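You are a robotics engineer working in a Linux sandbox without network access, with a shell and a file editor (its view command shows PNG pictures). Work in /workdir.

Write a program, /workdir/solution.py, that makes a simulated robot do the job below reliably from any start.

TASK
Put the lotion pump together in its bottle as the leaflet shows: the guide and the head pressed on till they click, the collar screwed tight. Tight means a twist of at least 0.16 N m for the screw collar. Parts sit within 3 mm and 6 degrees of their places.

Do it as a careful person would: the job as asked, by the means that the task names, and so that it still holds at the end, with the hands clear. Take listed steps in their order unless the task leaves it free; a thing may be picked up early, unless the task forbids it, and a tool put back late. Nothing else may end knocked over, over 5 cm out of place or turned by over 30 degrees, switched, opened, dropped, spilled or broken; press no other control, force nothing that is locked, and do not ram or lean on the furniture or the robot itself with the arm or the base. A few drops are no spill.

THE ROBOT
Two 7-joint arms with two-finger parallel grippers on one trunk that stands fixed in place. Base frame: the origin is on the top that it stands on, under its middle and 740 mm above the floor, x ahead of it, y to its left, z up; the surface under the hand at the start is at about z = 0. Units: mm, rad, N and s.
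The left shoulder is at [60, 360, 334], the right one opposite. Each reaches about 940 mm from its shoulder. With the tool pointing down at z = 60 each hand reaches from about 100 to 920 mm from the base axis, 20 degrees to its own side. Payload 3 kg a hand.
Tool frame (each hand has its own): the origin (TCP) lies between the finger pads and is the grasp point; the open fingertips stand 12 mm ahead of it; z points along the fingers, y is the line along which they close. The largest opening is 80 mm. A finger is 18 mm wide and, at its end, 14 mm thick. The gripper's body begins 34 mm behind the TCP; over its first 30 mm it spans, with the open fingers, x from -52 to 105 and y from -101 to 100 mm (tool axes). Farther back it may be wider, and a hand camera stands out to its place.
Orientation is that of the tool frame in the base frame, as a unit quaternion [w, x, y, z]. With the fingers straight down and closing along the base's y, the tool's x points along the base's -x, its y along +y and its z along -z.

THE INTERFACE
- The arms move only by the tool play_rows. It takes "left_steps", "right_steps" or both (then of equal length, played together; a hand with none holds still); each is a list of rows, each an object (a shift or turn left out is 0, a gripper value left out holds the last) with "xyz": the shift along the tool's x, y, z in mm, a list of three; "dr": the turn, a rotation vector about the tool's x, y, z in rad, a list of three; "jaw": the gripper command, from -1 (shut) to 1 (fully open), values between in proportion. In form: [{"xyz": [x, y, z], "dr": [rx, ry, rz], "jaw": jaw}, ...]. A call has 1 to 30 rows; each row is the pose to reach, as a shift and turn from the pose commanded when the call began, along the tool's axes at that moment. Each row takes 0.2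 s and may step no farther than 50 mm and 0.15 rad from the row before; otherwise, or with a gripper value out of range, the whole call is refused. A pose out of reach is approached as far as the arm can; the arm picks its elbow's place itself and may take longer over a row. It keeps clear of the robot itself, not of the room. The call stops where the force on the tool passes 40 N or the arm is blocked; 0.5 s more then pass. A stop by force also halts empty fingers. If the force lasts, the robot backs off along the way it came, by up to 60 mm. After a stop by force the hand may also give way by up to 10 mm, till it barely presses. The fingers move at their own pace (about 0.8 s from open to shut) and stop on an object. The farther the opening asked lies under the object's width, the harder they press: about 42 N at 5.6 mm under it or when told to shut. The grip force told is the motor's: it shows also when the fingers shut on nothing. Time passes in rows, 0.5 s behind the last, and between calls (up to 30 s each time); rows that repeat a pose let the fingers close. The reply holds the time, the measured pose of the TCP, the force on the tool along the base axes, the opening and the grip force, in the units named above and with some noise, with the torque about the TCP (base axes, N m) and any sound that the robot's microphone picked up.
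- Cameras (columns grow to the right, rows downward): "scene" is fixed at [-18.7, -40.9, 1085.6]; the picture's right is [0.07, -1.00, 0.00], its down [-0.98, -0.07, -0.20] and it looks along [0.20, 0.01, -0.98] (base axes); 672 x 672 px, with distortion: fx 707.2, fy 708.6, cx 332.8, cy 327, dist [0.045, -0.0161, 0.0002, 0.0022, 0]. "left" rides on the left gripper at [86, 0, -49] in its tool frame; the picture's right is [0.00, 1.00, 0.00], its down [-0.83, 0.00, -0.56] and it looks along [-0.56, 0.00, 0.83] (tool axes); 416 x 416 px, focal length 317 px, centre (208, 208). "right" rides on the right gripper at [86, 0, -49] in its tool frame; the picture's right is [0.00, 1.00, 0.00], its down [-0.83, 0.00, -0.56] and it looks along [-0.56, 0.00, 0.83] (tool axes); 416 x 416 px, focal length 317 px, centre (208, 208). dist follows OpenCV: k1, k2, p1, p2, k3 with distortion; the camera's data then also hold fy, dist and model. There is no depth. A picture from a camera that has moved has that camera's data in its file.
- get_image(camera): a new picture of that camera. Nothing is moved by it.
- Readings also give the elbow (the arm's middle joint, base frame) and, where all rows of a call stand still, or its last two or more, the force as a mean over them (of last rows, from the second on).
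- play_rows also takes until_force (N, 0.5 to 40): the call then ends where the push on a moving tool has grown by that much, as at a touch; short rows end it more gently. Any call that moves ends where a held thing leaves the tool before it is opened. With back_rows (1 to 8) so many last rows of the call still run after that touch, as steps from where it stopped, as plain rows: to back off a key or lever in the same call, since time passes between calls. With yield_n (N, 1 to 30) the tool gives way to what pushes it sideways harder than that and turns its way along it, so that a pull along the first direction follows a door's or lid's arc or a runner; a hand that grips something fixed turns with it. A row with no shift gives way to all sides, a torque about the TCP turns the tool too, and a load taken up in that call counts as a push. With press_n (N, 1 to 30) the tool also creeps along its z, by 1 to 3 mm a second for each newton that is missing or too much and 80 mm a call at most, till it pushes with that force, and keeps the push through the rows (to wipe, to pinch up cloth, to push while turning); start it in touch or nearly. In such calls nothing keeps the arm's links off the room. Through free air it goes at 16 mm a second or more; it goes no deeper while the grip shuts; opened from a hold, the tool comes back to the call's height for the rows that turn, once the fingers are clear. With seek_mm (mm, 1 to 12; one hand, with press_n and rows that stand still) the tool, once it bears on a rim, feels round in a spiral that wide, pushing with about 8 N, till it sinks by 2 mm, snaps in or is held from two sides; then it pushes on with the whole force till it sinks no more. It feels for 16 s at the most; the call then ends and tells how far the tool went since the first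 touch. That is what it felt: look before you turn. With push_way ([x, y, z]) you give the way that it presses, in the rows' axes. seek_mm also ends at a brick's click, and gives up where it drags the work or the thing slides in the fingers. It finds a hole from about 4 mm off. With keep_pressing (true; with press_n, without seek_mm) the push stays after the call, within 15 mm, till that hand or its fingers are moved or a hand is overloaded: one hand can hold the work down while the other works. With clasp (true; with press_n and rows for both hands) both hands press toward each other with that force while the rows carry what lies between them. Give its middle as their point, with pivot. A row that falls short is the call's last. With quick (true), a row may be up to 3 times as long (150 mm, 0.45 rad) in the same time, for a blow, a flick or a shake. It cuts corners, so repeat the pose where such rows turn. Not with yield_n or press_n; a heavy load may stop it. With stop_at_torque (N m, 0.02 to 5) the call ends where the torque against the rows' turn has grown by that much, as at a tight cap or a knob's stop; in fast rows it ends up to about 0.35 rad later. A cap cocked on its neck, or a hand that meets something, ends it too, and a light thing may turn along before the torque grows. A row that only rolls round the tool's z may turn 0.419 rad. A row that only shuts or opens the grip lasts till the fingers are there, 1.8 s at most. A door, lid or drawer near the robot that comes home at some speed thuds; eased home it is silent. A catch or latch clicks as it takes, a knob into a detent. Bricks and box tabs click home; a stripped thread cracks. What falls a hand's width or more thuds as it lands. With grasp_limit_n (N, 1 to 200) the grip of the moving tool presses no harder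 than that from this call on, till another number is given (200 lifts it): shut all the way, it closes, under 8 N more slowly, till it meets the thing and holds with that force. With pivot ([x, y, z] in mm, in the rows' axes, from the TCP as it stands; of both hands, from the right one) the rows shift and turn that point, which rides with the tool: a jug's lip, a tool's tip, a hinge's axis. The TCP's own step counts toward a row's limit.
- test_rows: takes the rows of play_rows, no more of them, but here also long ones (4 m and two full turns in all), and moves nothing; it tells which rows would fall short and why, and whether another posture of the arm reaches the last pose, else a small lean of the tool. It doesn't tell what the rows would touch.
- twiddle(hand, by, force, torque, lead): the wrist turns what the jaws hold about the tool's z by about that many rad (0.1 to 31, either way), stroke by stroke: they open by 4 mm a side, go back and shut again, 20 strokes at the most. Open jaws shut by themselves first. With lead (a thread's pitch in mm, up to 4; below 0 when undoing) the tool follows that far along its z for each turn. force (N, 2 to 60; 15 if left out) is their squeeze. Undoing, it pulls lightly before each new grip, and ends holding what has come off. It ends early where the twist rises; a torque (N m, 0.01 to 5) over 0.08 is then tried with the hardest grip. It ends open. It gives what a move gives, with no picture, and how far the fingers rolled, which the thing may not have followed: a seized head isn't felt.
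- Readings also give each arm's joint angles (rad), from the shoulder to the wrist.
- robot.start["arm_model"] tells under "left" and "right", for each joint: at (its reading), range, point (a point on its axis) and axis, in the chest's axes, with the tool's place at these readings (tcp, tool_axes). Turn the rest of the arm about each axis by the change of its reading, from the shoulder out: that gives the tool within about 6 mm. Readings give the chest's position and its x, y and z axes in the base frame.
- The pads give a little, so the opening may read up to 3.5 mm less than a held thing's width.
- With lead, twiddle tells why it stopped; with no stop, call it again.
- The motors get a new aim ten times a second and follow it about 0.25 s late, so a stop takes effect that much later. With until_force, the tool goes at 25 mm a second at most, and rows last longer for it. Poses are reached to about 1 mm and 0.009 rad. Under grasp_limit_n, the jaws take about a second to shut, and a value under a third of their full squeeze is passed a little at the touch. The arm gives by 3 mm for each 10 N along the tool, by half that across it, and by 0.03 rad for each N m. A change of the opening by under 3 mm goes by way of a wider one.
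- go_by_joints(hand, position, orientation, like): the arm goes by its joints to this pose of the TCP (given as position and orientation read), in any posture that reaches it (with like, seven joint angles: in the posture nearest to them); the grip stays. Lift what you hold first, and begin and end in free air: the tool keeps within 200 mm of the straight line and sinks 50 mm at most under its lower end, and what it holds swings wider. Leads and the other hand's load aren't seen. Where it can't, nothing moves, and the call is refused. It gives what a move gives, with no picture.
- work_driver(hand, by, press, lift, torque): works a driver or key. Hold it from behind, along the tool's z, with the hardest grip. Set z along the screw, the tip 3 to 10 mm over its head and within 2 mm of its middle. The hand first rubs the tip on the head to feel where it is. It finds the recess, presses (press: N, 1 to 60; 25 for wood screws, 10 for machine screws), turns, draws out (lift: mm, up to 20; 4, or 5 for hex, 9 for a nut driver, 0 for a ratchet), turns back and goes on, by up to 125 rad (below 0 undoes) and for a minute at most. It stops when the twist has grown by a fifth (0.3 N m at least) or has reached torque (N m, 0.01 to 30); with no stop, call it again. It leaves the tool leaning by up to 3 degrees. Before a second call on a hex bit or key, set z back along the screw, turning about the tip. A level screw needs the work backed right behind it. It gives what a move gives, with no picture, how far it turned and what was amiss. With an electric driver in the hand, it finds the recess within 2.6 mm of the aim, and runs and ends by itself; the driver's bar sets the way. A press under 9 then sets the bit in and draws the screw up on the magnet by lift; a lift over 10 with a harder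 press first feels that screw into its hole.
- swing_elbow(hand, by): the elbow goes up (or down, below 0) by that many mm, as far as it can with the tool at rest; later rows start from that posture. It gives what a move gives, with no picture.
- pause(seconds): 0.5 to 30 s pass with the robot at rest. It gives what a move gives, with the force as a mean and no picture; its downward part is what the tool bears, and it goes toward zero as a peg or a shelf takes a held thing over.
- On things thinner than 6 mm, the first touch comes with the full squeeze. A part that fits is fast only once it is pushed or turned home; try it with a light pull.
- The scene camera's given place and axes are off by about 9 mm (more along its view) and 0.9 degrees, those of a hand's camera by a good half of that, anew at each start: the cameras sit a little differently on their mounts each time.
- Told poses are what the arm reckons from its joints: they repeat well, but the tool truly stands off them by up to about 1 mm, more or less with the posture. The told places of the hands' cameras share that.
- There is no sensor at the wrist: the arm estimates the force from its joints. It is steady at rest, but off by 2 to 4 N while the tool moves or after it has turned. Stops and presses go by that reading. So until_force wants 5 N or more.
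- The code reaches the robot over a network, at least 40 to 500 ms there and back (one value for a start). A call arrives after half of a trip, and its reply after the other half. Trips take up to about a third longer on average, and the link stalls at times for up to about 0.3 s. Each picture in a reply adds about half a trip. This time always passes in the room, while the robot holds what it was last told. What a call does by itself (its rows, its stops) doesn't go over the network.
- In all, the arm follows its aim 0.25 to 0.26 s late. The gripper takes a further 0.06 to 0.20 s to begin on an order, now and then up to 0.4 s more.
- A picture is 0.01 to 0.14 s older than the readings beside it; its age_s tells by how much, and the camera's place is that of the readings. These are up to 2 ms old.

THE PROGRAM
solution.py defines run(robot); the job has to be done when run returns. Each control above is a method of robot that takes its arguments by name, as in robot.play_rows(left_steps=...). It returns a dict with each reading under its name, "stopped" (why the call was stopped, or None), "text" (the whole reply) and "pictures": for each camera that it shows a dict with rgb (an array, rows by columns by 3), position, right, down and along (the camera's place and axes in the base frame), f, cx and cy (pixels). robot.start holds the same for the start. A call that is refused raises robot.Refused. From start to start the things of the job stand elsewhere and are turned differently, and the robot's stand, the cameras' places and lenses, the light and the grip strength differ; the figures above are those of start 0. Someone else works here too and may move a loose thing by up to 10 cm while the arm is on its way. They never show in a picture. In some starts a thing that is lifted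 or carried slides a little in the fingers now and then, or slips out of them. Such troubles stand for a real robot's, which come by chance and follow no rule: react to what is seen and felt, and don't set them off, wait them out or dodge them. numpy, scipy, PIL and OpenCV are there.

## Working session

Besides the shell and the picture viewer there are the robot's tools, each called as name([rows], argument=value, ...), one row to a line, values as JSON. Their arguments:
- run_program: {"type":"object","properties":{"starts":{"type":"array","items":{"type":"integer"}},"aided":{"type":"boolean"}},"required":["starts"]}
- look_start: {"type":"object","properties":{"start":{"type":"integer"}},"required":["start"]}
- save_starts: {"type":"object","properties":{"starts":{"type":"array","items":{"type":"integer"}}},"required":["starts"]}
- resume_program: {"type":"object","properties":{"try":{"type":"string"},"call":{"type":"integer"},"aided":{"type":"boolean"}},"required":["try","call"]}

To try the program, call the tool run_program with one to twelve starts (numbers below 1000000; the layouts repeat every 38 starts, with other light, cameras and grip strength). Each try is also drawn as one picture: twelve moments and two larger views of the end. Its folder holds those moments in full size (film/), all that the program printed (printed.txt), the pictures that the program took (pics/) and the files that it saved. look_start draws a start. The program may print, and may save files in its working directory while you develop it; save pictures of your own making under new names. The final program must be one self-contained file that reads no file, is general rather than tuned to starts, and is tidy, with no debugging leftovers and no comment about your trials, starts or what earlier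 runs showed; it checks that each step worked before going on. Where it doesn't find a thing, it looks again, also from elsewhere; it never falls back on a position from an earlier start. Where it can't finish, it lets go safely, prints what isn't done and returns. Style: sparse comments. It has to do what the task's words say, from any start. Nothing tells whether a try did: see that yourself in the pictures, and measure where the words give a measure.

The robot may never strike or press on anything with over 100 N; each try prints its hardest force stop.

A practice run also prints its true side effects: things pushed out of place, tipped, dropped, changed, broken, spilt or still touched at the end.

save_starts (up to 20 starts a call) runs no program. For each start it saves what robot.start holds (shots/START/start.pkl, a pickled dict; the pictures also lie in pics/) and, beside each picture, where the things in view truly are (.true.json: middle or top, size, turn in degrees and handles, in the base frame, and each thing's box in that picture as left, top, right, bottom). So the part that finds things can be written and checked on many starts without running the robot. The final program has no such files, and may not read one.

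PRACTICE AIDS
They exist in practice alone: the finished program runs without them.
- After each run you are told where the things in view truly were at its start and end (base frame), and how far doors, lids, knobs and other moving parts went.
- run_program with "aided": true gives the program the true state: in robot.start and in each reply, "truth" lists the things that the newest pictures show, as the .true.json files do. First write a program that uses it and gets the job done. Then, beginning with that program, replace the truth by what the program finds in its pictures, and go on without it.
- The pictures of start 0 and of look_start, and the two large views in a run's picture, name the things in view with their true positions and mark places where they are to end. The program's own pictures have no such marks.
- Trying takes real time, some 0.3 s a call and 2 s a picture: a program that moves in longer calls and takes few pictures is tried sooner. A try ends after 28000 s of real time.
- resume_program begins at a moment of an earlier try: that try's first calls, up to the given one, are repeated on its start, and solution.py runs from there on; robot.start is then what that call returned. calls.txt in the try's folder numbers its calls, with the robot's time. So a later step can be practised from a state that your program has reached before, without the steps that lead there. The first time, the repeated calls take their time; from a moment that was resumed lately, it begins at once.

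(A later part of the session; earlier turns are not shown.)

```bash
cd /workdir && wc -l src/*.py && cat src/00_math.py src/10_kin.py src/20_solids.py
```

```text
   86 src/00_math.py
   79 src/10_kin.py
   82 src/20_solids.py
  157 src/30_shapes.py
  195 src/40_view.py
  149 src/50_scene.py
   33 src/55_calibrate.py
  186 src/60_arm.py
  153 src/70_rig.py
   83 src/80_grasp.py
  250 src/90_job.py
 1453 total
"""Assembles the lotion pump in its bottle. Lengths in mm, angles in rad, base frame."""
import copy
import itertools
from collections import namedtuple

import cv2
import numpy as np
from scipy.ndimage import map_coordinates, maximum_filter
from scipy.spatial.transform import Rotation

EX, EY, EZ = np.eye(3)
ORIGIN = np.zeros(3)
DOWN = np.diag([-1.0, 1.0, -1.0])


class Trouble(Exception):
    """A step did not work."""


def norm(v):
    return np.linalg.norm(v, axis=-1)


def unit(v):
    return v / np.maximum(norm(v), 1e-9)[..., None]


def turn(vector):
    return Rotation.from_rotvec(vector).as_matrix()


def turn_of(R):
    return Rotation.from_matrix(R).as_rotvec()


def turn_onto(a, b):
    return turn(unit(np.cross(a, b)) * np.arctan2(norm(np.cross(a, b)), a @ b))


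def about(axis, angle):
    angle = np.asarray(angle, float)
    i, j = (axis + 1) % 3, (axis + 2) % 3
    R = np.zeros(angle.shape + (3, 3))
    R[..., axis, axis] = 1
    R[..., i, i] = R[..., j, j] = np.cos(angle)
    R[..., j, i] = np.sin(angle)
    R[..., i, j] = -R[..., j, i]
    return R


def pose(R=np.eye(3), p=(0, 0, 0)):
    R, p = np.asarray(R, float), np.asarray(p, float)
    T = np.zeros(np.broadcast_shapes(R.shape[:-2], p.shape[:-1]) + (4, 4))
    T[..., :3, :3], T[..., :3, 3], T[..., 3, 3] = R, p, 1
    return T


def shift(x=0, y=0, z=0):
    return pose(p=(x, y, z))


def inv(T):
    return np.linalg.inv(T)


def apply(T, points):
    return np.asarray(points, float) @ T[:3, :3].T + T[:3, 3]


def wrap(angle):
    return (angle + np.pi) % (2 * np.pi) - np.pi


def grid(*ranges):
    return [values.ravel() for values in np.meshgrid(*ranges, indexing='ij')]


def all_round(count):
    return np.arange(count) * 2 * np.pi / count


def pointing(yaw, lean):
    """The tool's axes when it points down, leaning so that its camera rises."""
    return about(2, yaw) @ about(1, lean) @ DOWN


# Arm kinematics

UPPER_ARM = np.array([82.5, 0, 316])
FOREARM = np.array([-82.5, 0, 384])
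WRIST_TO_TCP = np.array([-88.0, 0, 207])


class Chain:
    def __init__(self, model, chest):
        self.shoulder = np.add(model['point'][0], chest)
        self.low, self.high = np.array(model['range']).T
        self.signs = np.ones(7)
        self.signs[::2] = np.sign(model['axis'][0][2])

    def frames(self, q):
        """Poses of the upper arm, forearm, wrist and tool."""
        q = np.moveaxis(q * self.signs, -1, 0)
        upper = about(2, q[0]) @ about(1, q[1]) @ about(2, q[2])
        fore = upper @ about(1, q[3])
        rolled = fore @ about(2, q[4])
        bent = rolled @ about(1, q[5])
        elbow = self.shoulder + upper @ UPPER_ARM
        wrist = elbow + fore @ FOREARM
        return (pose(upper, elbow), pose(rolled, wrist), pose(bent, wrist),
                pose(bent @ about(2, q[6]), wrist + bent @ WRIST_TO_TCP))

    def tool(self, q):
        return self.frames(q)[3]

    def slack(self, q):
        return np.minimum(q - self.low, self.high - q).min(-1)

    def postures(self, T, step=0.06):
        """Joint angles that reach the poses T, and the index of the pose that each reaches."""
        T = np.reshape(T, (-1, 1, 4, 4))
        q7 = np.arange(self.low[6], self.high[6], step) * self.signs[6]
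        bent = T[..., :3, :3] @ about(2, -q7)
        back = np.einsum('...ji,...j', bent, self.shoulder - T[..., :3, 3]) + WRIST_TO_TCP
        a, b = norm(UPPER_ARM), norm(FOREARM)
        with np.errstate(invalid='ignore'):
            q4 = np.arccos((norm(back) ** 2 - a * a - b * b) / (2 * a * b)) + np.arccos(UPPER_ARM @ FOREARM / (a * b))
            seen = -(about(1, -q4) @ UPPER_ARM + FOREARM)
            spread = np.arccos(seen[..., 2] / np.hypot(back[..., 0], back[..., 2]))
        index, column = np.nonzero(np.isfinite(spread))
        bent, back, q4, seen, spread = (v[index, column] for v in (bent, back, q4, seen, spread))
        found = []
        for wrist_side in (1, -1):
            q6 = wrist_side * spread - np.arctan2(back[:, 0], back[:, 2])
            w = np.einsum('nij,nj->ni', about(1, q6), back)
            q5 = np.arctan2(0, seen[:, 0]) - np.arctan2(w[:, 1], w[:, 0])
            U = bent @ about(1, -q6) @ about(2, -q5) @ about(1, -q4)
            for s in (1, -1):
                q = wrap(np.stack([np.arctan2(s * U[:, 1, 2], s * U[:, 0, 2]), s * np.arccos(U[:, 2, 2].clip(-1, 1)),
                                   np.arctan2(s * U[:, 2, 1], -s * U[:, 2, 0]), q4, q5, q6], 1))
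                found.append(np.c_[q, q7[column]] * self.signs)
        q, index = np.concatenate(found), np.tile(index, 4)
        within = self.slack(q) > 0
        return q[within], index[within]

    def jacobian(self, q):
        T = self.tool(q[..., None, :] + np.vstack([np.zeros(7), 1e-5 * np.eye(7)]))
        return T[..., 0, :, :], np.swapaxes(pose_gap(T[..., :1, :, :], T[..., 1:, :, :]), -1, -2) / 1e-5

    def follow(self, q, T, rounds=3):
        """The postures next to q that reach the nearby poses T; NaN where there is none."""
        for _ in range(rounds):
            here, J = self.jacobian(q)
            Jt = np.swapaxes(J, -1, -2)
            step = (Jt @ np.linalg.solve(J @ Jt + 25 * np.eye(6), pose_gap(here, T)[..., None]))[..., 0]
            q = q + step.clip(-0.3, 0.3)
        return np.where((norm(pose_gap(self.tool(q), T)) < 1)[..., None], q, np.nan)


def pose_gap(A, B):
    """Shift and small turn from A to B, the turn weighted as at a 300 mm lever."""
    twist = np.cross(A[..., :3, :3], B[..., :3, :3], axis=-2).sum(-1) / 2
    return np.concatenate([B[..., :3, 3] - A[..., :3, 3], 300 * twist], -1)


# Obstacles are prisms (pose, half sizes, corner radius); the arm is a set of spheres (x, y, z, radius).

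def box(x0, x1, y0, y1, z0, z1):
    return shift((x0 + x1) / 2, (y0 + y1) / 2, (z0 + z1) / 2), np.array([x1 - x0, y1 - y0, z1 - z0]) / 2, 0


def cylinder(radius, z0, z1, x=0, y=0):
    return shift(x, y, (z0 + z1) / 2), np.array([0, 0, z1 - z0]) / 2, radius


def placed(T, solids):
    return [(T @ S, half, radius) for S, half, radius in solids]


def distance(solids, points, horizon=130):
    """Distance from each point to the nearest solid, capped at the horizon."""
    flat = np.reshape(points, (-1, 3)).T.astype(np.float32, order='C')
    nearest = np.full(flat.shape[1], horizon, np.float32)
    if not flat.size:
        return nearest.reshape(np.shape(points)[:-1])
    low, high = flat.min(1), flat.max(1)
    for T, half, radius in solids:
        if norm(T[:3, 3] - T[:3, 3].clip(low, high)) > norm(half) + radius + horizon:
            continue
        T = T.astype(np.float32)
        x, y, z = np.abs(T[:3, :3].T @ (flat - T[:3, 3:])) - half[:, None].astype(np.float32)
        side = np.sqrt(np.maximum(x, 0) ** 2 + np.maximum(y, 0) ** 2) + np.minimum(np.maximum(x, y), 0) - radius
        d = np.sqrt(np.maximum(side, 0) ** 2 + np.maximum(z, 0) ** 2) + np.minimum(np.maximum(side, z), 0)
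        np.minimum(nearest, d, out=nearest)
    return nearest.reshape(np.shape(points)[:-1])


def carried(T, spheres):
    return spheres[:, :3] @ np.swapaxes(T[..., :3, :3], -1, -2) + T[..., None, :3, 3]


def gap(solids, T, spheres):
    return (distance(solids, carried(T, spheres)) - spheres[:, 3]).min(-1)


TABLE = [box(-150, 800, -850, 850, -200, 0)]
WALLS = [box(725, 1200, -1000, 1000, 0, 1500), box(-600, 800, 880, 1200, 0, 1500), box(-600, 800, -1200, -880, 0, 1500),
         box(-600, 800, -1000, 1000, 900, 1500)]
POST = [cylinder(48, 0, 62), cylinder(30, 0, 90), box(-105, 70, -26, 26, 82, 106), cylinder(24, 0, 1200, -10),
        box(-200, 60, -110, 110, 780, 1200)]
ARM_BASES = [solid for y in (360, -360) for solid in (
    cylinder(70, 0, 390, 60, y), cylinder(88, 0, 150, 56, y), box(-110, 85, y - 108, y + 108, 0, 110))]
ROOM = TABLE + WALLS + POST + ARM_BASES

PALM = np.array([(0, y, -55, 21) for y in range(-84, 85, 21)] + [(0, y, -90, 23) for y in range(-80, 81, 40)]
                + [(x, y, -39, 5) for x in (-14, 14) for y in range(-96, 97, 16)]
                + [(-38, 0, -62, 25), (92, 0, -62, 22), (58, 0, -80, 14), (-48, -48, -135, 28), (0, 75, -112, 20)]
                + [(0, 0, z, 48) for z in (-140, -195, -250)], float)
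WRIST = np.array([(0, 70, 0, 55), (0, -70, 0, 55), (0, 70, -100, 42), (0, -70, -100, 42), (0, 0, 0, 58),
                  (0, 0, -200, 75), (0, 0, -290, 62)], float)
ELBOW = np.array([(0, 55, 0, 62), (0, -55, 0, 62)], float)
SHOULDER = np.array([(-82.5, 0, -60, 64), (-82.5, 0, -150, 66), (-82.5, 0, -235, 80)], float)


def fingers(opening):
    one = [(x, y, z, 1) for x in (-8, 8) for y in (1, 13) for z in (11, -5)]
    one += [(-3, 7, 5, 7), (3, 7, 5, 7), (0, 17, -14, 10), (0, 20, -27, 11)]
    return np.array([(x, s * (opening / 2 + y), z, r) for s in (1, -1) for x, y, z, r in one])



def first_hit(solids, origins, rays, swell=0):
    """For each ray, the multiple of it at which it enters a solid; infinite where it enters none."""
    nearest = np.full(np.broadcast_shapes(np.shape(origins), np.shape(rays))[:-1], np.inf)
    for T, half, radius in solids:
        o = np.moveaxis((origins - T[:3, 3]) @ T[:3, :3], -1, 0)
        d = np.moveaxis(rays @ T[:3, :3], -1, 0) + 1e-9
        spans = [(-o[k] / d[k], (half[k] + swell) / np.abs(d[k])) for k in ((2,) if radius else (0, 1, 2))]
        if radius:
            flat = d[0] ** 2 + d[1] ** 2
            inside = flat * (radius + swell) ** 2 - (o[0] * d[1] - o[1] * d[0]) ** 2
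            spans.append((-(o[0] * d[0] + o[1] * d[1]) / flat, np.sign(inside) * np.sqrt(np.abs(inside)) / flat))
        enter = np.maximum.reduce([middle - reach for middle, reach in spans]).clip(0)
        leave = np.minimum.reduce([middle + reach for middle, reach in spans])
        nearest = np.where((enter < leave) & (enter < nearest), enter, nearest)
    return nearest
```

```bash
cd /workdir && cat src/30_shapes.py src/40_view.py
```

```text
# An outline is a list of short pieces: centre, direction times length, signed radius, side that it must face.

def ring(radius, height, x=0, y=0, weight=1):
    angle = all_round(int(8 + radius))
    pieces = np.zeros((len(angle), 10))
    pieces[:, :3] = about(2, angle)[:, :, 0] * radius + [x, y, height]
    pieces[:, 3:6] = about(2, angle)[:, :, 1] * radius * angle[1] * weight
    return pieces


def rod(p, q, radius=0, facing=(0, 0, 0), weight=1, count=0):
    step = np.subtract(q, p)
    count = count or int(1 + 0.9 * norm(step) ** 0.55)
    return np.array([[*(p + step * (k + 0.5) / count), *(step * weight / count), r, *facing]
                     for k in range(count) for r in {radius, -radius}])


def wall(radius, low, high, x=0, y=0, weight=1):
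    return rod((x, y, low), (x, y, high), radius, weight=weight)


def loop(corners, weight=1):
    return np.vstack([rod(p, q, weight=weight) for p, q in zip(corners, corners[1:] + corners[:1])])


def frame(x, y, height, weight=1):
    return loop([(-x, -y, height), (x, -y, height), (x, y, height), (-x, y, height)], weight)


def rounded_box(half, height, radius):
    pieces = []
    for a, b, c in ((EX, EY, EZ), (EY, EZ, EX), (EZ, EX, EY)):
        for side in (b + c, b - c, c - b, -b - c):
            ends = [(side + way) * np.subtract(half, radius) + height * EZ for way in (a, -a)]
            pieces.append(rod(*ends, radius, unit(side)))
    return np.vstack(pieces)


class Shape:
    """A thing's solids, visible outline, coloured spots and resting tilts; its origin is the middle of its foot."""

    def __init__(self, solids, outline, spots, tilts=(0,), period=0):
        self.solids, self.pieces, self.period = solids, np.vstack(outline), period
        self.spots = {tone: np.array(points, float)[:, :3] for tone, points in spots.items()}
        self.shiny = 'glinting' in spots
        self.rests = about(0, np.radians(tilts))
        self.hull = np.vstack([apply(T, np.vstack([ring(radius, z)[:, :3] for z in (-half[2], half[2])]) if radius
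                                     else half * list(itertools.product((-1, 1), repeat=3))) for T, half, radius in solids])
        self.corners = np.vstack([apply(T, about(2, all_round(6))[:, :, 0] * radius + half * z if radius
                                        else half * list(itertools.product((-1, 1), (-1, 1), [z])))
                                  for T, half, radius in solids for z in ((-1, 0, 1) if half[2] > 15 else (-1, 1))])
        self.height = self.hull[:, 2].max()
        self.middle = self.height / 2 * EZ
        self.size = norm(self.hull - self.middle).max()

    @staticmethod
    def joined(members):
        solids = [solid for shape, T in members for solid in placed(T, shape.solids)]
        return Shape(solids, [np.c_[apply(T, p[:, :3]), p[:, 3:6] @ T[:3, :3].T, p[:, 6], p[:, 7:] @ T[:3, :3].T]
                              for shape, T in members for p in [shape.pieces]], {})

    def centre(self, poses):
        return poses[..., :3, 3] + poses[..., :3, :3] @ self.middle

    def postures(self):
        """For each resting tilt, poses turned all round with their middle over the origin."""
        for rest in self.rests:
            count = 1 if not self.period and abs(rest[2, 2]) > 0.99 else int(min(14 + self.size / 2, 100))
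            R = about(2, all_round(count)) @ rest
            yield pose(R, -R @ self.middle * [1, 1, 0] - (self.hull @ rest[2]).min() * EZ)

    def outline(self, eyes):
        """Points and directions of the outline as seen from each eye; hidden pieces get no length."""
        centre, along, radius, facing = np.split(self.pieces, [3, 6, 7], axis=1)
        across = np.cross(unit(along), eyes[:, None] - centre)
        near = np.minimum(np.abs(radius) / (norm(across)[..., None] + 1e-9), 1)
        out = np.sign(radius) * np.sqrt(1 - near ** 2) * unit(across) + near * np.cross(unit(across), unit(along))
        points = centre + np.abs(radius) * out
        shown = (near[..., 0] < 1) & ((out * facing).sum(-1) >= 0.7 * norm(facing))
        shown &= np.isinf(first_hit(self.solids, points, eyes[:, None] - points, -0.1)) | (norm(facing) > 0)
        used = shown.any(0)
        return points[:, used], (along * shown[..., None])[:, used]


class MirrorBall(Shape):
    def outline(self, eyes):
        """The ball's rim and the horizon that it reflects."""
        back = unit(eyes - self.middle)[:, None]
        level = unit(self.pieces[:, :3])
        curves = self.middle + self.height / 2 * np.array([unit(np.cross(back, level)), unit(back + level)])
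        along = (np.roll(curves, -1, 2) - np.roll(curves, 1, 2)) / 2
        return np.concatenate(curves, 1), np.concatenate(along, 1)


def axis_spots(*heights):
    return np.outer(heights, EZ)


def board(x, y, pegs):
    return Shape([box(-x, x, -y, y, 0, 9)] + [cylinder(r, 9, top, u, v) for u, v, r, _, top in pegs],
                 [frame(x, y, 9), frame(x, y, 0, 0.5)] + [ring(r, top, u, v) for u, v, *radii, top in pegs for r in radii if r],
                 {'wood': [(u * x, v * y, 9) for u in (-0.9, -0.3, 0.3, 0.9) for v in (-0.9, -0.3, 0.3, 0.9)]},
                 period=2 * np.pi)


SLANT = pose(about(1, -1.08))
SHAPES = {
    'holder': Shape(
        [box(-75, 75, -55, 55, 0, 10), box(-75, -48.5, -55, 55, 0, 38), box(48.5, 75, -55, 55, 0, 38),
         box(-75, 75, -55, -28, 0, 38), box(-75, 75, 28, 55, 0, 38)],
        [frame(75, 55, 38), frame(48.5, 28, 38), frame(75, 55, 10.5), frame(48.5, 28, 10.5)],
        {'green': np.vstack([frame(68, 48, 36)[::3], frame(55, 34, 36)[::3]])}, period=np.pi),
    'large board': board(95, 110, [(-55, -20, 18, 14.2, 39), (10, -20, 8.8, 5, 39)]),
    'small board': board(85, 100, [(-45, 50, 14.3, 10.6, 19.5), (-50, -60, 7, 4, 18.5), (5, -60, 5.6, 0, 22.5)]),
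    'leaflet': Shape(
        placed(SLANT, [box(0, 300, -210, 210, -4, 0)]),
        [loop([apply(SLANT, (v, u, 0)) for v, u in ((0, -210), (0, 210), (300, 210), (300, -210))])],
        {'edgy': apply(SLANT, [(v, u, 0) for v in (30, 60, 90) for u in range(-190, 191, 38)]),
         'green': apply(SLANT, [(20, u, 0) for u in range(-190, -55, 13)])}, period=2 * np.pi),
    'bottle': Shape(
        [box(-47.5, 47.5, -27, 27, 0, 112), cylinder(17.5, 112, 134)],
        [rounded_box((47.5, 27, 55.8), 55.8, 5.5), ring(17.5, 134), ring(14.3, 134), wall(17.5, 113, 133)]
        + [loop([(-35.2, y, 76), (35.2, y, 76), (35.2, y, 86), (-35.2, y, 86)]) for y in (-27, 27)],
        {'edgy': np.vstack([ring(15, 130)[::4, :3], [(x, y, 78) for x in (-30, 0, 30) for y in (-27, 27)]])}, (0, 90), np.pi),
    'barrel': Shape(
        [cylinder(9.3, 0, 8), cylinder(13, 8, 86), cylinder(17.5, 70, 73)],
        [ring(9.3, 0, weight=0.5), ring(13, 8, weight=0.5), wall(13, 8, 70), ring(17.5, 70), ring(17.5, 73), wall(13, 73, 86),
         ring(13, 86), ring(10.7, 86)],
        {'edgy': axis_spots(8, 40, 70, 84)}, (0, 86, 180)),
    'tube': Shape(
        [cylinder(4.5, 0, 65), cylinder(10, 65, 76)],
        [ring(4.5, 0), wall(4.5, 0, 64), ring(10, 65), wall(10, 65, 76), ring(10, 76), ring(7, 76)],
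        {'blue': ring(7, 71)[::4]}, (0, 85, 180)),
    'ball': MirrorBall([cylinder(4.2, 1.9, 10.1), cylinder(0.1, 0, 12)], [ring(8, 0)], {'glinting': axis_spots(7)}),
    'spring': Shape(
        [cylinder(9.25, 0, 40)],
        [ring(9.25, 0.5), ring(7.3, 0, weight=0.5), wall(9.25, 0.5, 39.5), ring(9.25, 39.5), ring(7.3, 40, weight=0.5)],
        {'glinting': np.vstack([ring(4, height)[::3] for height in (4, 14, 26, 36)])}, (0, 90)),
    'plunger': Shape(
        [cylinder(8, 0, 1.3), cylinder(10, 1.3, 12), cylinder(6, 12, 62)],
        [ring(10, 1.3), wall(10, 1.3, 12), ring(10, 12), ring(6, 12), wall(6, 12, 62), ring(6, 62)],
        {'orange': ring(8, 8)[::4]}, (0, 95, 180)),
    'guide': Shape(
        [cylinder(10.2, 0, 8), cylinder(13, 8, 18)],
        [ring(7, 0), ring(10.2, 1, weight=0.5), wall(10.2, 1, 8), ring(13, 8), wall(13, 8, 18), ring(13, 18), ring(6.4, 18)],
        {'edgy': ring(12, 14)[::4]}, (0, 66, 90, 180)),
    'collar': Shape(
        [cylinder(21.4, 0, 21), cylinder(20, 21, 22)],
        [ring(18.5, 0, weight=0.5), ring(21.4, 0), wall(21.4, 0, 21), ring(21.4, 21), ring(13.6, 22)],
        {'dark': ring(16, 12)[::3]}, (0, 90, 180)),
    'head': Shape(
        [cylinder(13, 0, 19), cylinder(16, 19, 22), cylinder(6, 22, 24), box(0, 57, -2.6, 2.6, 16, 21)],
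        [ring(6.3, 0), ring(13, 0), wall(13, 0, 10), ring(16, 19), wall(16, 19, 22), ring(16, 22), rod((17, 0, 18.8), (50, 0, 18.4), 3.8)],
        {'dark': [(-8, 0, 14), (0, 8, 14), (0, -8, 14), (25, 0, 18), (38, 0, 18), (50, 0, 17)]}, (0, 180), 2 * np.pi),
}


# Seeing

CAMERA = pose(np.transpose([[0, 1, 0], [-0.827, 0, -0.5622], [-0.5622, 0, 0.827]]), (85.9, 0, -48.7))

PAD_EDGES = [((7.4, 1.5, 10.1), (7.5, 9, 10.15)), ((9.3, 9.33, 8.3), (9.3, 9.39, -5.1)), ((7.8, 7.96, -6.8), (-8.2, 7.96, -6.8)),
             ((-8.7, 1.5, -6.1), (-8.7, 7.5, -6.2)), ((9.1, 2, -6.3), (9.1, 8, -6.3))]


def blurred(image, sigma):
    return cv2.GaussianBlur(image, (0, 0), sigma)


def slope_of(image):
    return cv2.Scharr(image, -1, 1, 0) + 1j * cv2.Scharr(image, -1, 0, 1)


def morphed(image, operation, size):
    return cv2.morphologyEx(image, operation, cv2.getStructuringElement(cv2.MORPH_ELLIPSE, (size, size)))


def ramp(values, low, high):
    return np.clip((values - low) / (high - low), 0, 1)


def finger_solids(opening):
    one = [box(-9.5, 9.5, -0.5, 15, -6.5, 12.5), box(-11, 11, 8, 24, -14, -4), box(-12, 12, 14, 34, -40, -12)]
    return [solid for side in (0, np.pi) for solid in placed(pose(about(2, side)) @ shift(y=opening / 2), one)]


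def finger_shape(opening):
    edges = [np.add(ends, (0, opening / 2, 0)) * (1, side, 1) for ends in PAD_EDGES for side in (1, -1)]
    return Shape([cylinder(1, 0, 1)], [rod(*ends, count=8) for ends in edges], {})


def nudged(T, x, centre):
    """The poses T shifted by x[:3] and turned by x[3:] about their own point `centre`."""
    R = turn(np.reshape(x, (-1, 6))[:, 3:]).reshape(np.shape(x)[:-1] + (3, 3)) @ T[..., :3, :3]
    return pose(R, T[..., :3, 3] + (T[..., :3, :3] - R) @ centre + x[..., :3])


class View:
    """One picture from a hand camera, as maps of edge direction and of colour."""

    def __init__(self, arm, picture, opening):
        self.arm, self.opening, self.rgb = arm, opening, np.asarray(picture['rgb'])
        axes = Rotation.from_matrix(np.transpose([picture[key] for key in ('right', 'down', 'along')]))
        self.tool = pose(axes.as_matrix(), picture['position']) @ inv(CAMERA)
        self.focus, self.centre = picture['f'], complex(picture['cx'] - 0.5, picture['cy'] - 0.5)
        mixed = self.rgb @ np.float32([[1, 0.9, 0.5], [1, -0.9, 0.5], [1, 0, -1]])
        slope = slope_of(blurred(mixed, 0.75) - blurred(mixed, 3.5))
        slope /= np.median(np.abs(slope[::3, ::3]), (0, 1)) + 12
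        energy = (np.abs(slope) ** 2).sum(-1)
        self.maps = {(0, False): (slope ** 2).sum(-1) / (3 * blurred(energy, 2) + 7)}
        self.hand = placed(self.tool, finger_solids(opening))
        self.shade([])

    @property
    def T(self):
        return self.tool @ self.arm.mount

    def from_hand(self):
        """The same picture, placed in the tool's frame."""
        view = copy.copy(self)
        view.tool = pose()
        view.shade(finger_solids(self.opening))
        return view

    def edges(self, blur=0, shiny=False):
        """Edge strength, about 1 on a clear edge, with twice the angle of its normal as the phase."""
        if (blur, shiny) not in self.maps:
            if blur:
                sharp = self.edges(0, shiny) * float(np.hypot(1, blur / 0.8))
                self.maps[blur, shiny] = blurred(sharp.real, blur) + 1j * blurred(sharp.imag, blur)
            else:
                self.maps[blur, shiny] = 0.7 * self.edges() + slope_of(blurred(np.float32(self.tone('glinting')), 1)) ** 2 / 170
        return self.maps[blur, shiny]

    def tone(self, name):
        if name not in self.maps:
            logs = np.log(blurred(self.rgb.astype(np.float32), 0.7) + 8)
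            red, yellow, light = logs[..., 0] - logs[..., 1], logs[..., 1] - logs[..., 2], logs.mean(-1)
            grey = np.hypot(red, yellow) < max(0.25, np.quantile(np.hypot(red, yellow), 0.05))
            red, yellow = red - np.median(red[grey]), yellow - np.median(yellow[grey])
            around = cv2.medianBlur((light * 45).astype(np.uint8), 181) / np.float32(45)
            glints = morphed(morphed(logs[..., 1:].mean(-1), cv2.MORPH_TOPHAT, 7), cv2.MORPH_CLOSE, 11)
            clear = self.edges() * ramp(np.abs(self.edges(1)), 0.2, 0.45)
            edgy = blurred(np.abs(clear), 4)
            curved = edgy - np.hypot(blurred(clear.real, 4), blurred(clear.imag, 4))
            tones = {'green': ramp(-red, 0.12, 0.25) * ramp(yellow, -0.06, 0.02),
                     'blue': ramp(-red, 0.1, 0.25) * ramp(-yellow, 0.1, 0.25),
                     'orange': ramp(red, 0.36, 0.55) * ramp(yellow, 0.1, 0.3),
                     'wood': ramp(red, 0.08, 0.18) * ramp(yellow, 0.15, 0.3),
                     'dark': ramp(around - light, 0.25, 0.6) * ramp(np.hypot(red, yellow), 0.3, 0.15),
                     'glinting': ramp(glints - np.median(glints), 0.04, 0.25), 'edgy': ramp(edgy + 2 * curved, 0.03, 0.3)}
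            self.maps.update({key: value.astype(np.float16) for key, value in tones.items()})
        return self.maps[name]

    def pixel(self, points):
        return self.centre + self.focus * (points[..., 0] + 1j * points[..., 1]) / np.maximum(points[..., 2], 1)

    def at(self, image, pixels):
        scale = image.shape[0] / self.rgb.shape[0]
        rows, columns = (((v + 0.5) * scale).clip(0, n - 1).astype(int) for v, n in zip((pixels.imag, pixels.real), image.shape))
        return image[rows, columns]

    def rays(self):
        rows, columns = np.mgrid[1.5:self.rgb.shape[0]:4, 1.5:self.rgb.shape[1]:4]
        return np.dstack([columns - self.centre.real, rows - self.centre.imag, 0 * rows + self.focus]) / self.focus @ self.T[:3, :3].T

    def shade(self, solids, ignored=()):
        """Notes how far the camera sees before the solids are in the way, and blanks out the ignored ones."""
        self.depth = first_hit(solids, self.T[:3, 3], self.rays(), 0.5)
        self.depth[np.isfinite(first_hit(ignored, self.T[:3, 3], self.rays(), 3))] = -np.inf
        self.depth[[0, -1]] = self.depth[:, [0, -1]] = -np.inf

    def sees(self, points, pixels):
        return (points[..., 2] > 20) & (points[..., 2] < self.at(self.depth, pixels) + 5)

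    def trace(self, shape, local):
        """The outline for poses in the camera's frame: its points, pixels, normals and visible lengths."""
        turned, origin = np.swapaxes(local[:, :3, :3], 1, 2).astype(np.float32), local[:, None, :3, 3].astype(np.float32)
        eyes = -(turned * origin).sum(-1)
        _, first, group = np.unique(np.round(unit(eyes - shape.middle) * 9) @ [1, 32, 1024], True, True)
        points, along = (v.astype(np.float32)[group] for v in shape.outline(eyes[first]))
        there = points @ turned + origin
        pixels = self.pixel(there)
        step = 10 * (self.pixel(there + 0.1 * along @ turned) - pixels)
        length = np.abs(step)
        return points, pixels, 1j * step / (length + 1e-6), length * self.sees(there, pixels)

    def ranges(self, shape, poses):
        """How far ahead each pose lies; 0 where it is out of the picture."""
        middle = apply(inv(self.T), shape.centre(poses))
        ahead = middle[..., 2]
        return ahead * (ahead > 30) * (np.abs(middle[..., :2]).max(-1) < ahead * self.centre.real / self.focus + shape.size)


def match(shape, poses, views, blur=0, strict=0):
    """For each pose, how many pixels of its outline lie within about `blur` mm of edges, and how many are in view.

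    Strictness discounts edges that all run one way."""
    found, total = np.zeros((2, len(poses)))
    for view in views:
        ranges = view.ranges(shape, poses)
        near = ranges > 0
        if near.any():
            level = round(2 * np.log2(np.clip(blur * view.focus / np.median(ranges[near]), 1, 8)))
            _, pixels, normals, lengths = view.trace(shape, inv(view.T) @ poses[near])
            phases = normals.conj() ** 2
            edges = (view.at(view.edges(2 ** (level / 2), shape.shiny), pixels) * phases).real.clip(-0.3, 0.8) / 0.8
            hits, length = (lengths * edges).sum(-1), lengths.sum(-1)
            found[near] += hits - strict * np.abs((lengths * phases * (edges - (hits / (length + 1))[:, None])).sum(-1))
            total[near] += length
    return found, total


def climb(merit, starts, centre, spread, blurs, tries=60):
    """Random search round each start with shrinking steps, dropping the poorer starts; the best come first."""
    chance = np.random.default_rng(0)
    for k, blur in enumerate(blurs):
        steps = chance.normal(size=(len(starts), tries, 6)) * spread * 0.65 ** k
        steps[:, 0] = 0
        trials = nudged(starts[:, None], steps, centre)
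        merits = merit(trials.reshape(-1, 4, 4), blur).reshape(len(starts), -1)
        order = np.argsort(-merits.max(1))[:max(4, int(0.75 * len(starts)))]
        starts = trials[order, merits.argmax(1)[order]]
    return starts


def settle(sights, spread, reaches=(2.5, 1.5, 1, 1)):
    """Least squares for the x that lays the outlines sights(x) on the edges; x is expected within the spread."""
    free = np.diag(spread)[np.nonzero(spread)]
    x = np.zeros(len(free))
    offsets = np.linspace(-5, 5, 31)
    for reach in reaches:
        aims = []
        for view, shape, local, trust in sights(x @ free):
            points, pixels, normals, lengths = (v[0] for v in view.trace(shape, local[None]))
            line = pixels[:, None] + offsets * normals[:, None]
            edge = map_coordinates(view.edges(0, shape.shiny), [line.imag, line.real], order=1)
            edge = np.maximum((edge * normals[:, None].conj() ** 2).real, 1e-3) ** 2
            near = edge * np.exp(-0.5 * (offsets / reach) ** 2)
            edge *= np.abs(offsets - offsets[near.argmax(1), None]) < 1.5
            aims.append((view, points, (line * edge).sum(1) / edge.sum(1), normals.conj() * np.sqrt(trust * lengths * near.max(1))))

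        def misses(x):
            return np.concatenate([((view.pixel(apply(sight[2], points)) - aim) * weight).real
                                   for (view, points, aim, weight), sight in zip(aims, sights(x @ free))] + [x])

        here = misses(x)
        slopes = np.transpose([misses(x + step) - here for step in 1e-3 * np.eye(len(x))]) * 1e3
        x -= np.linalg.lstsq(slopes, here)[0]
    return x @ free
```

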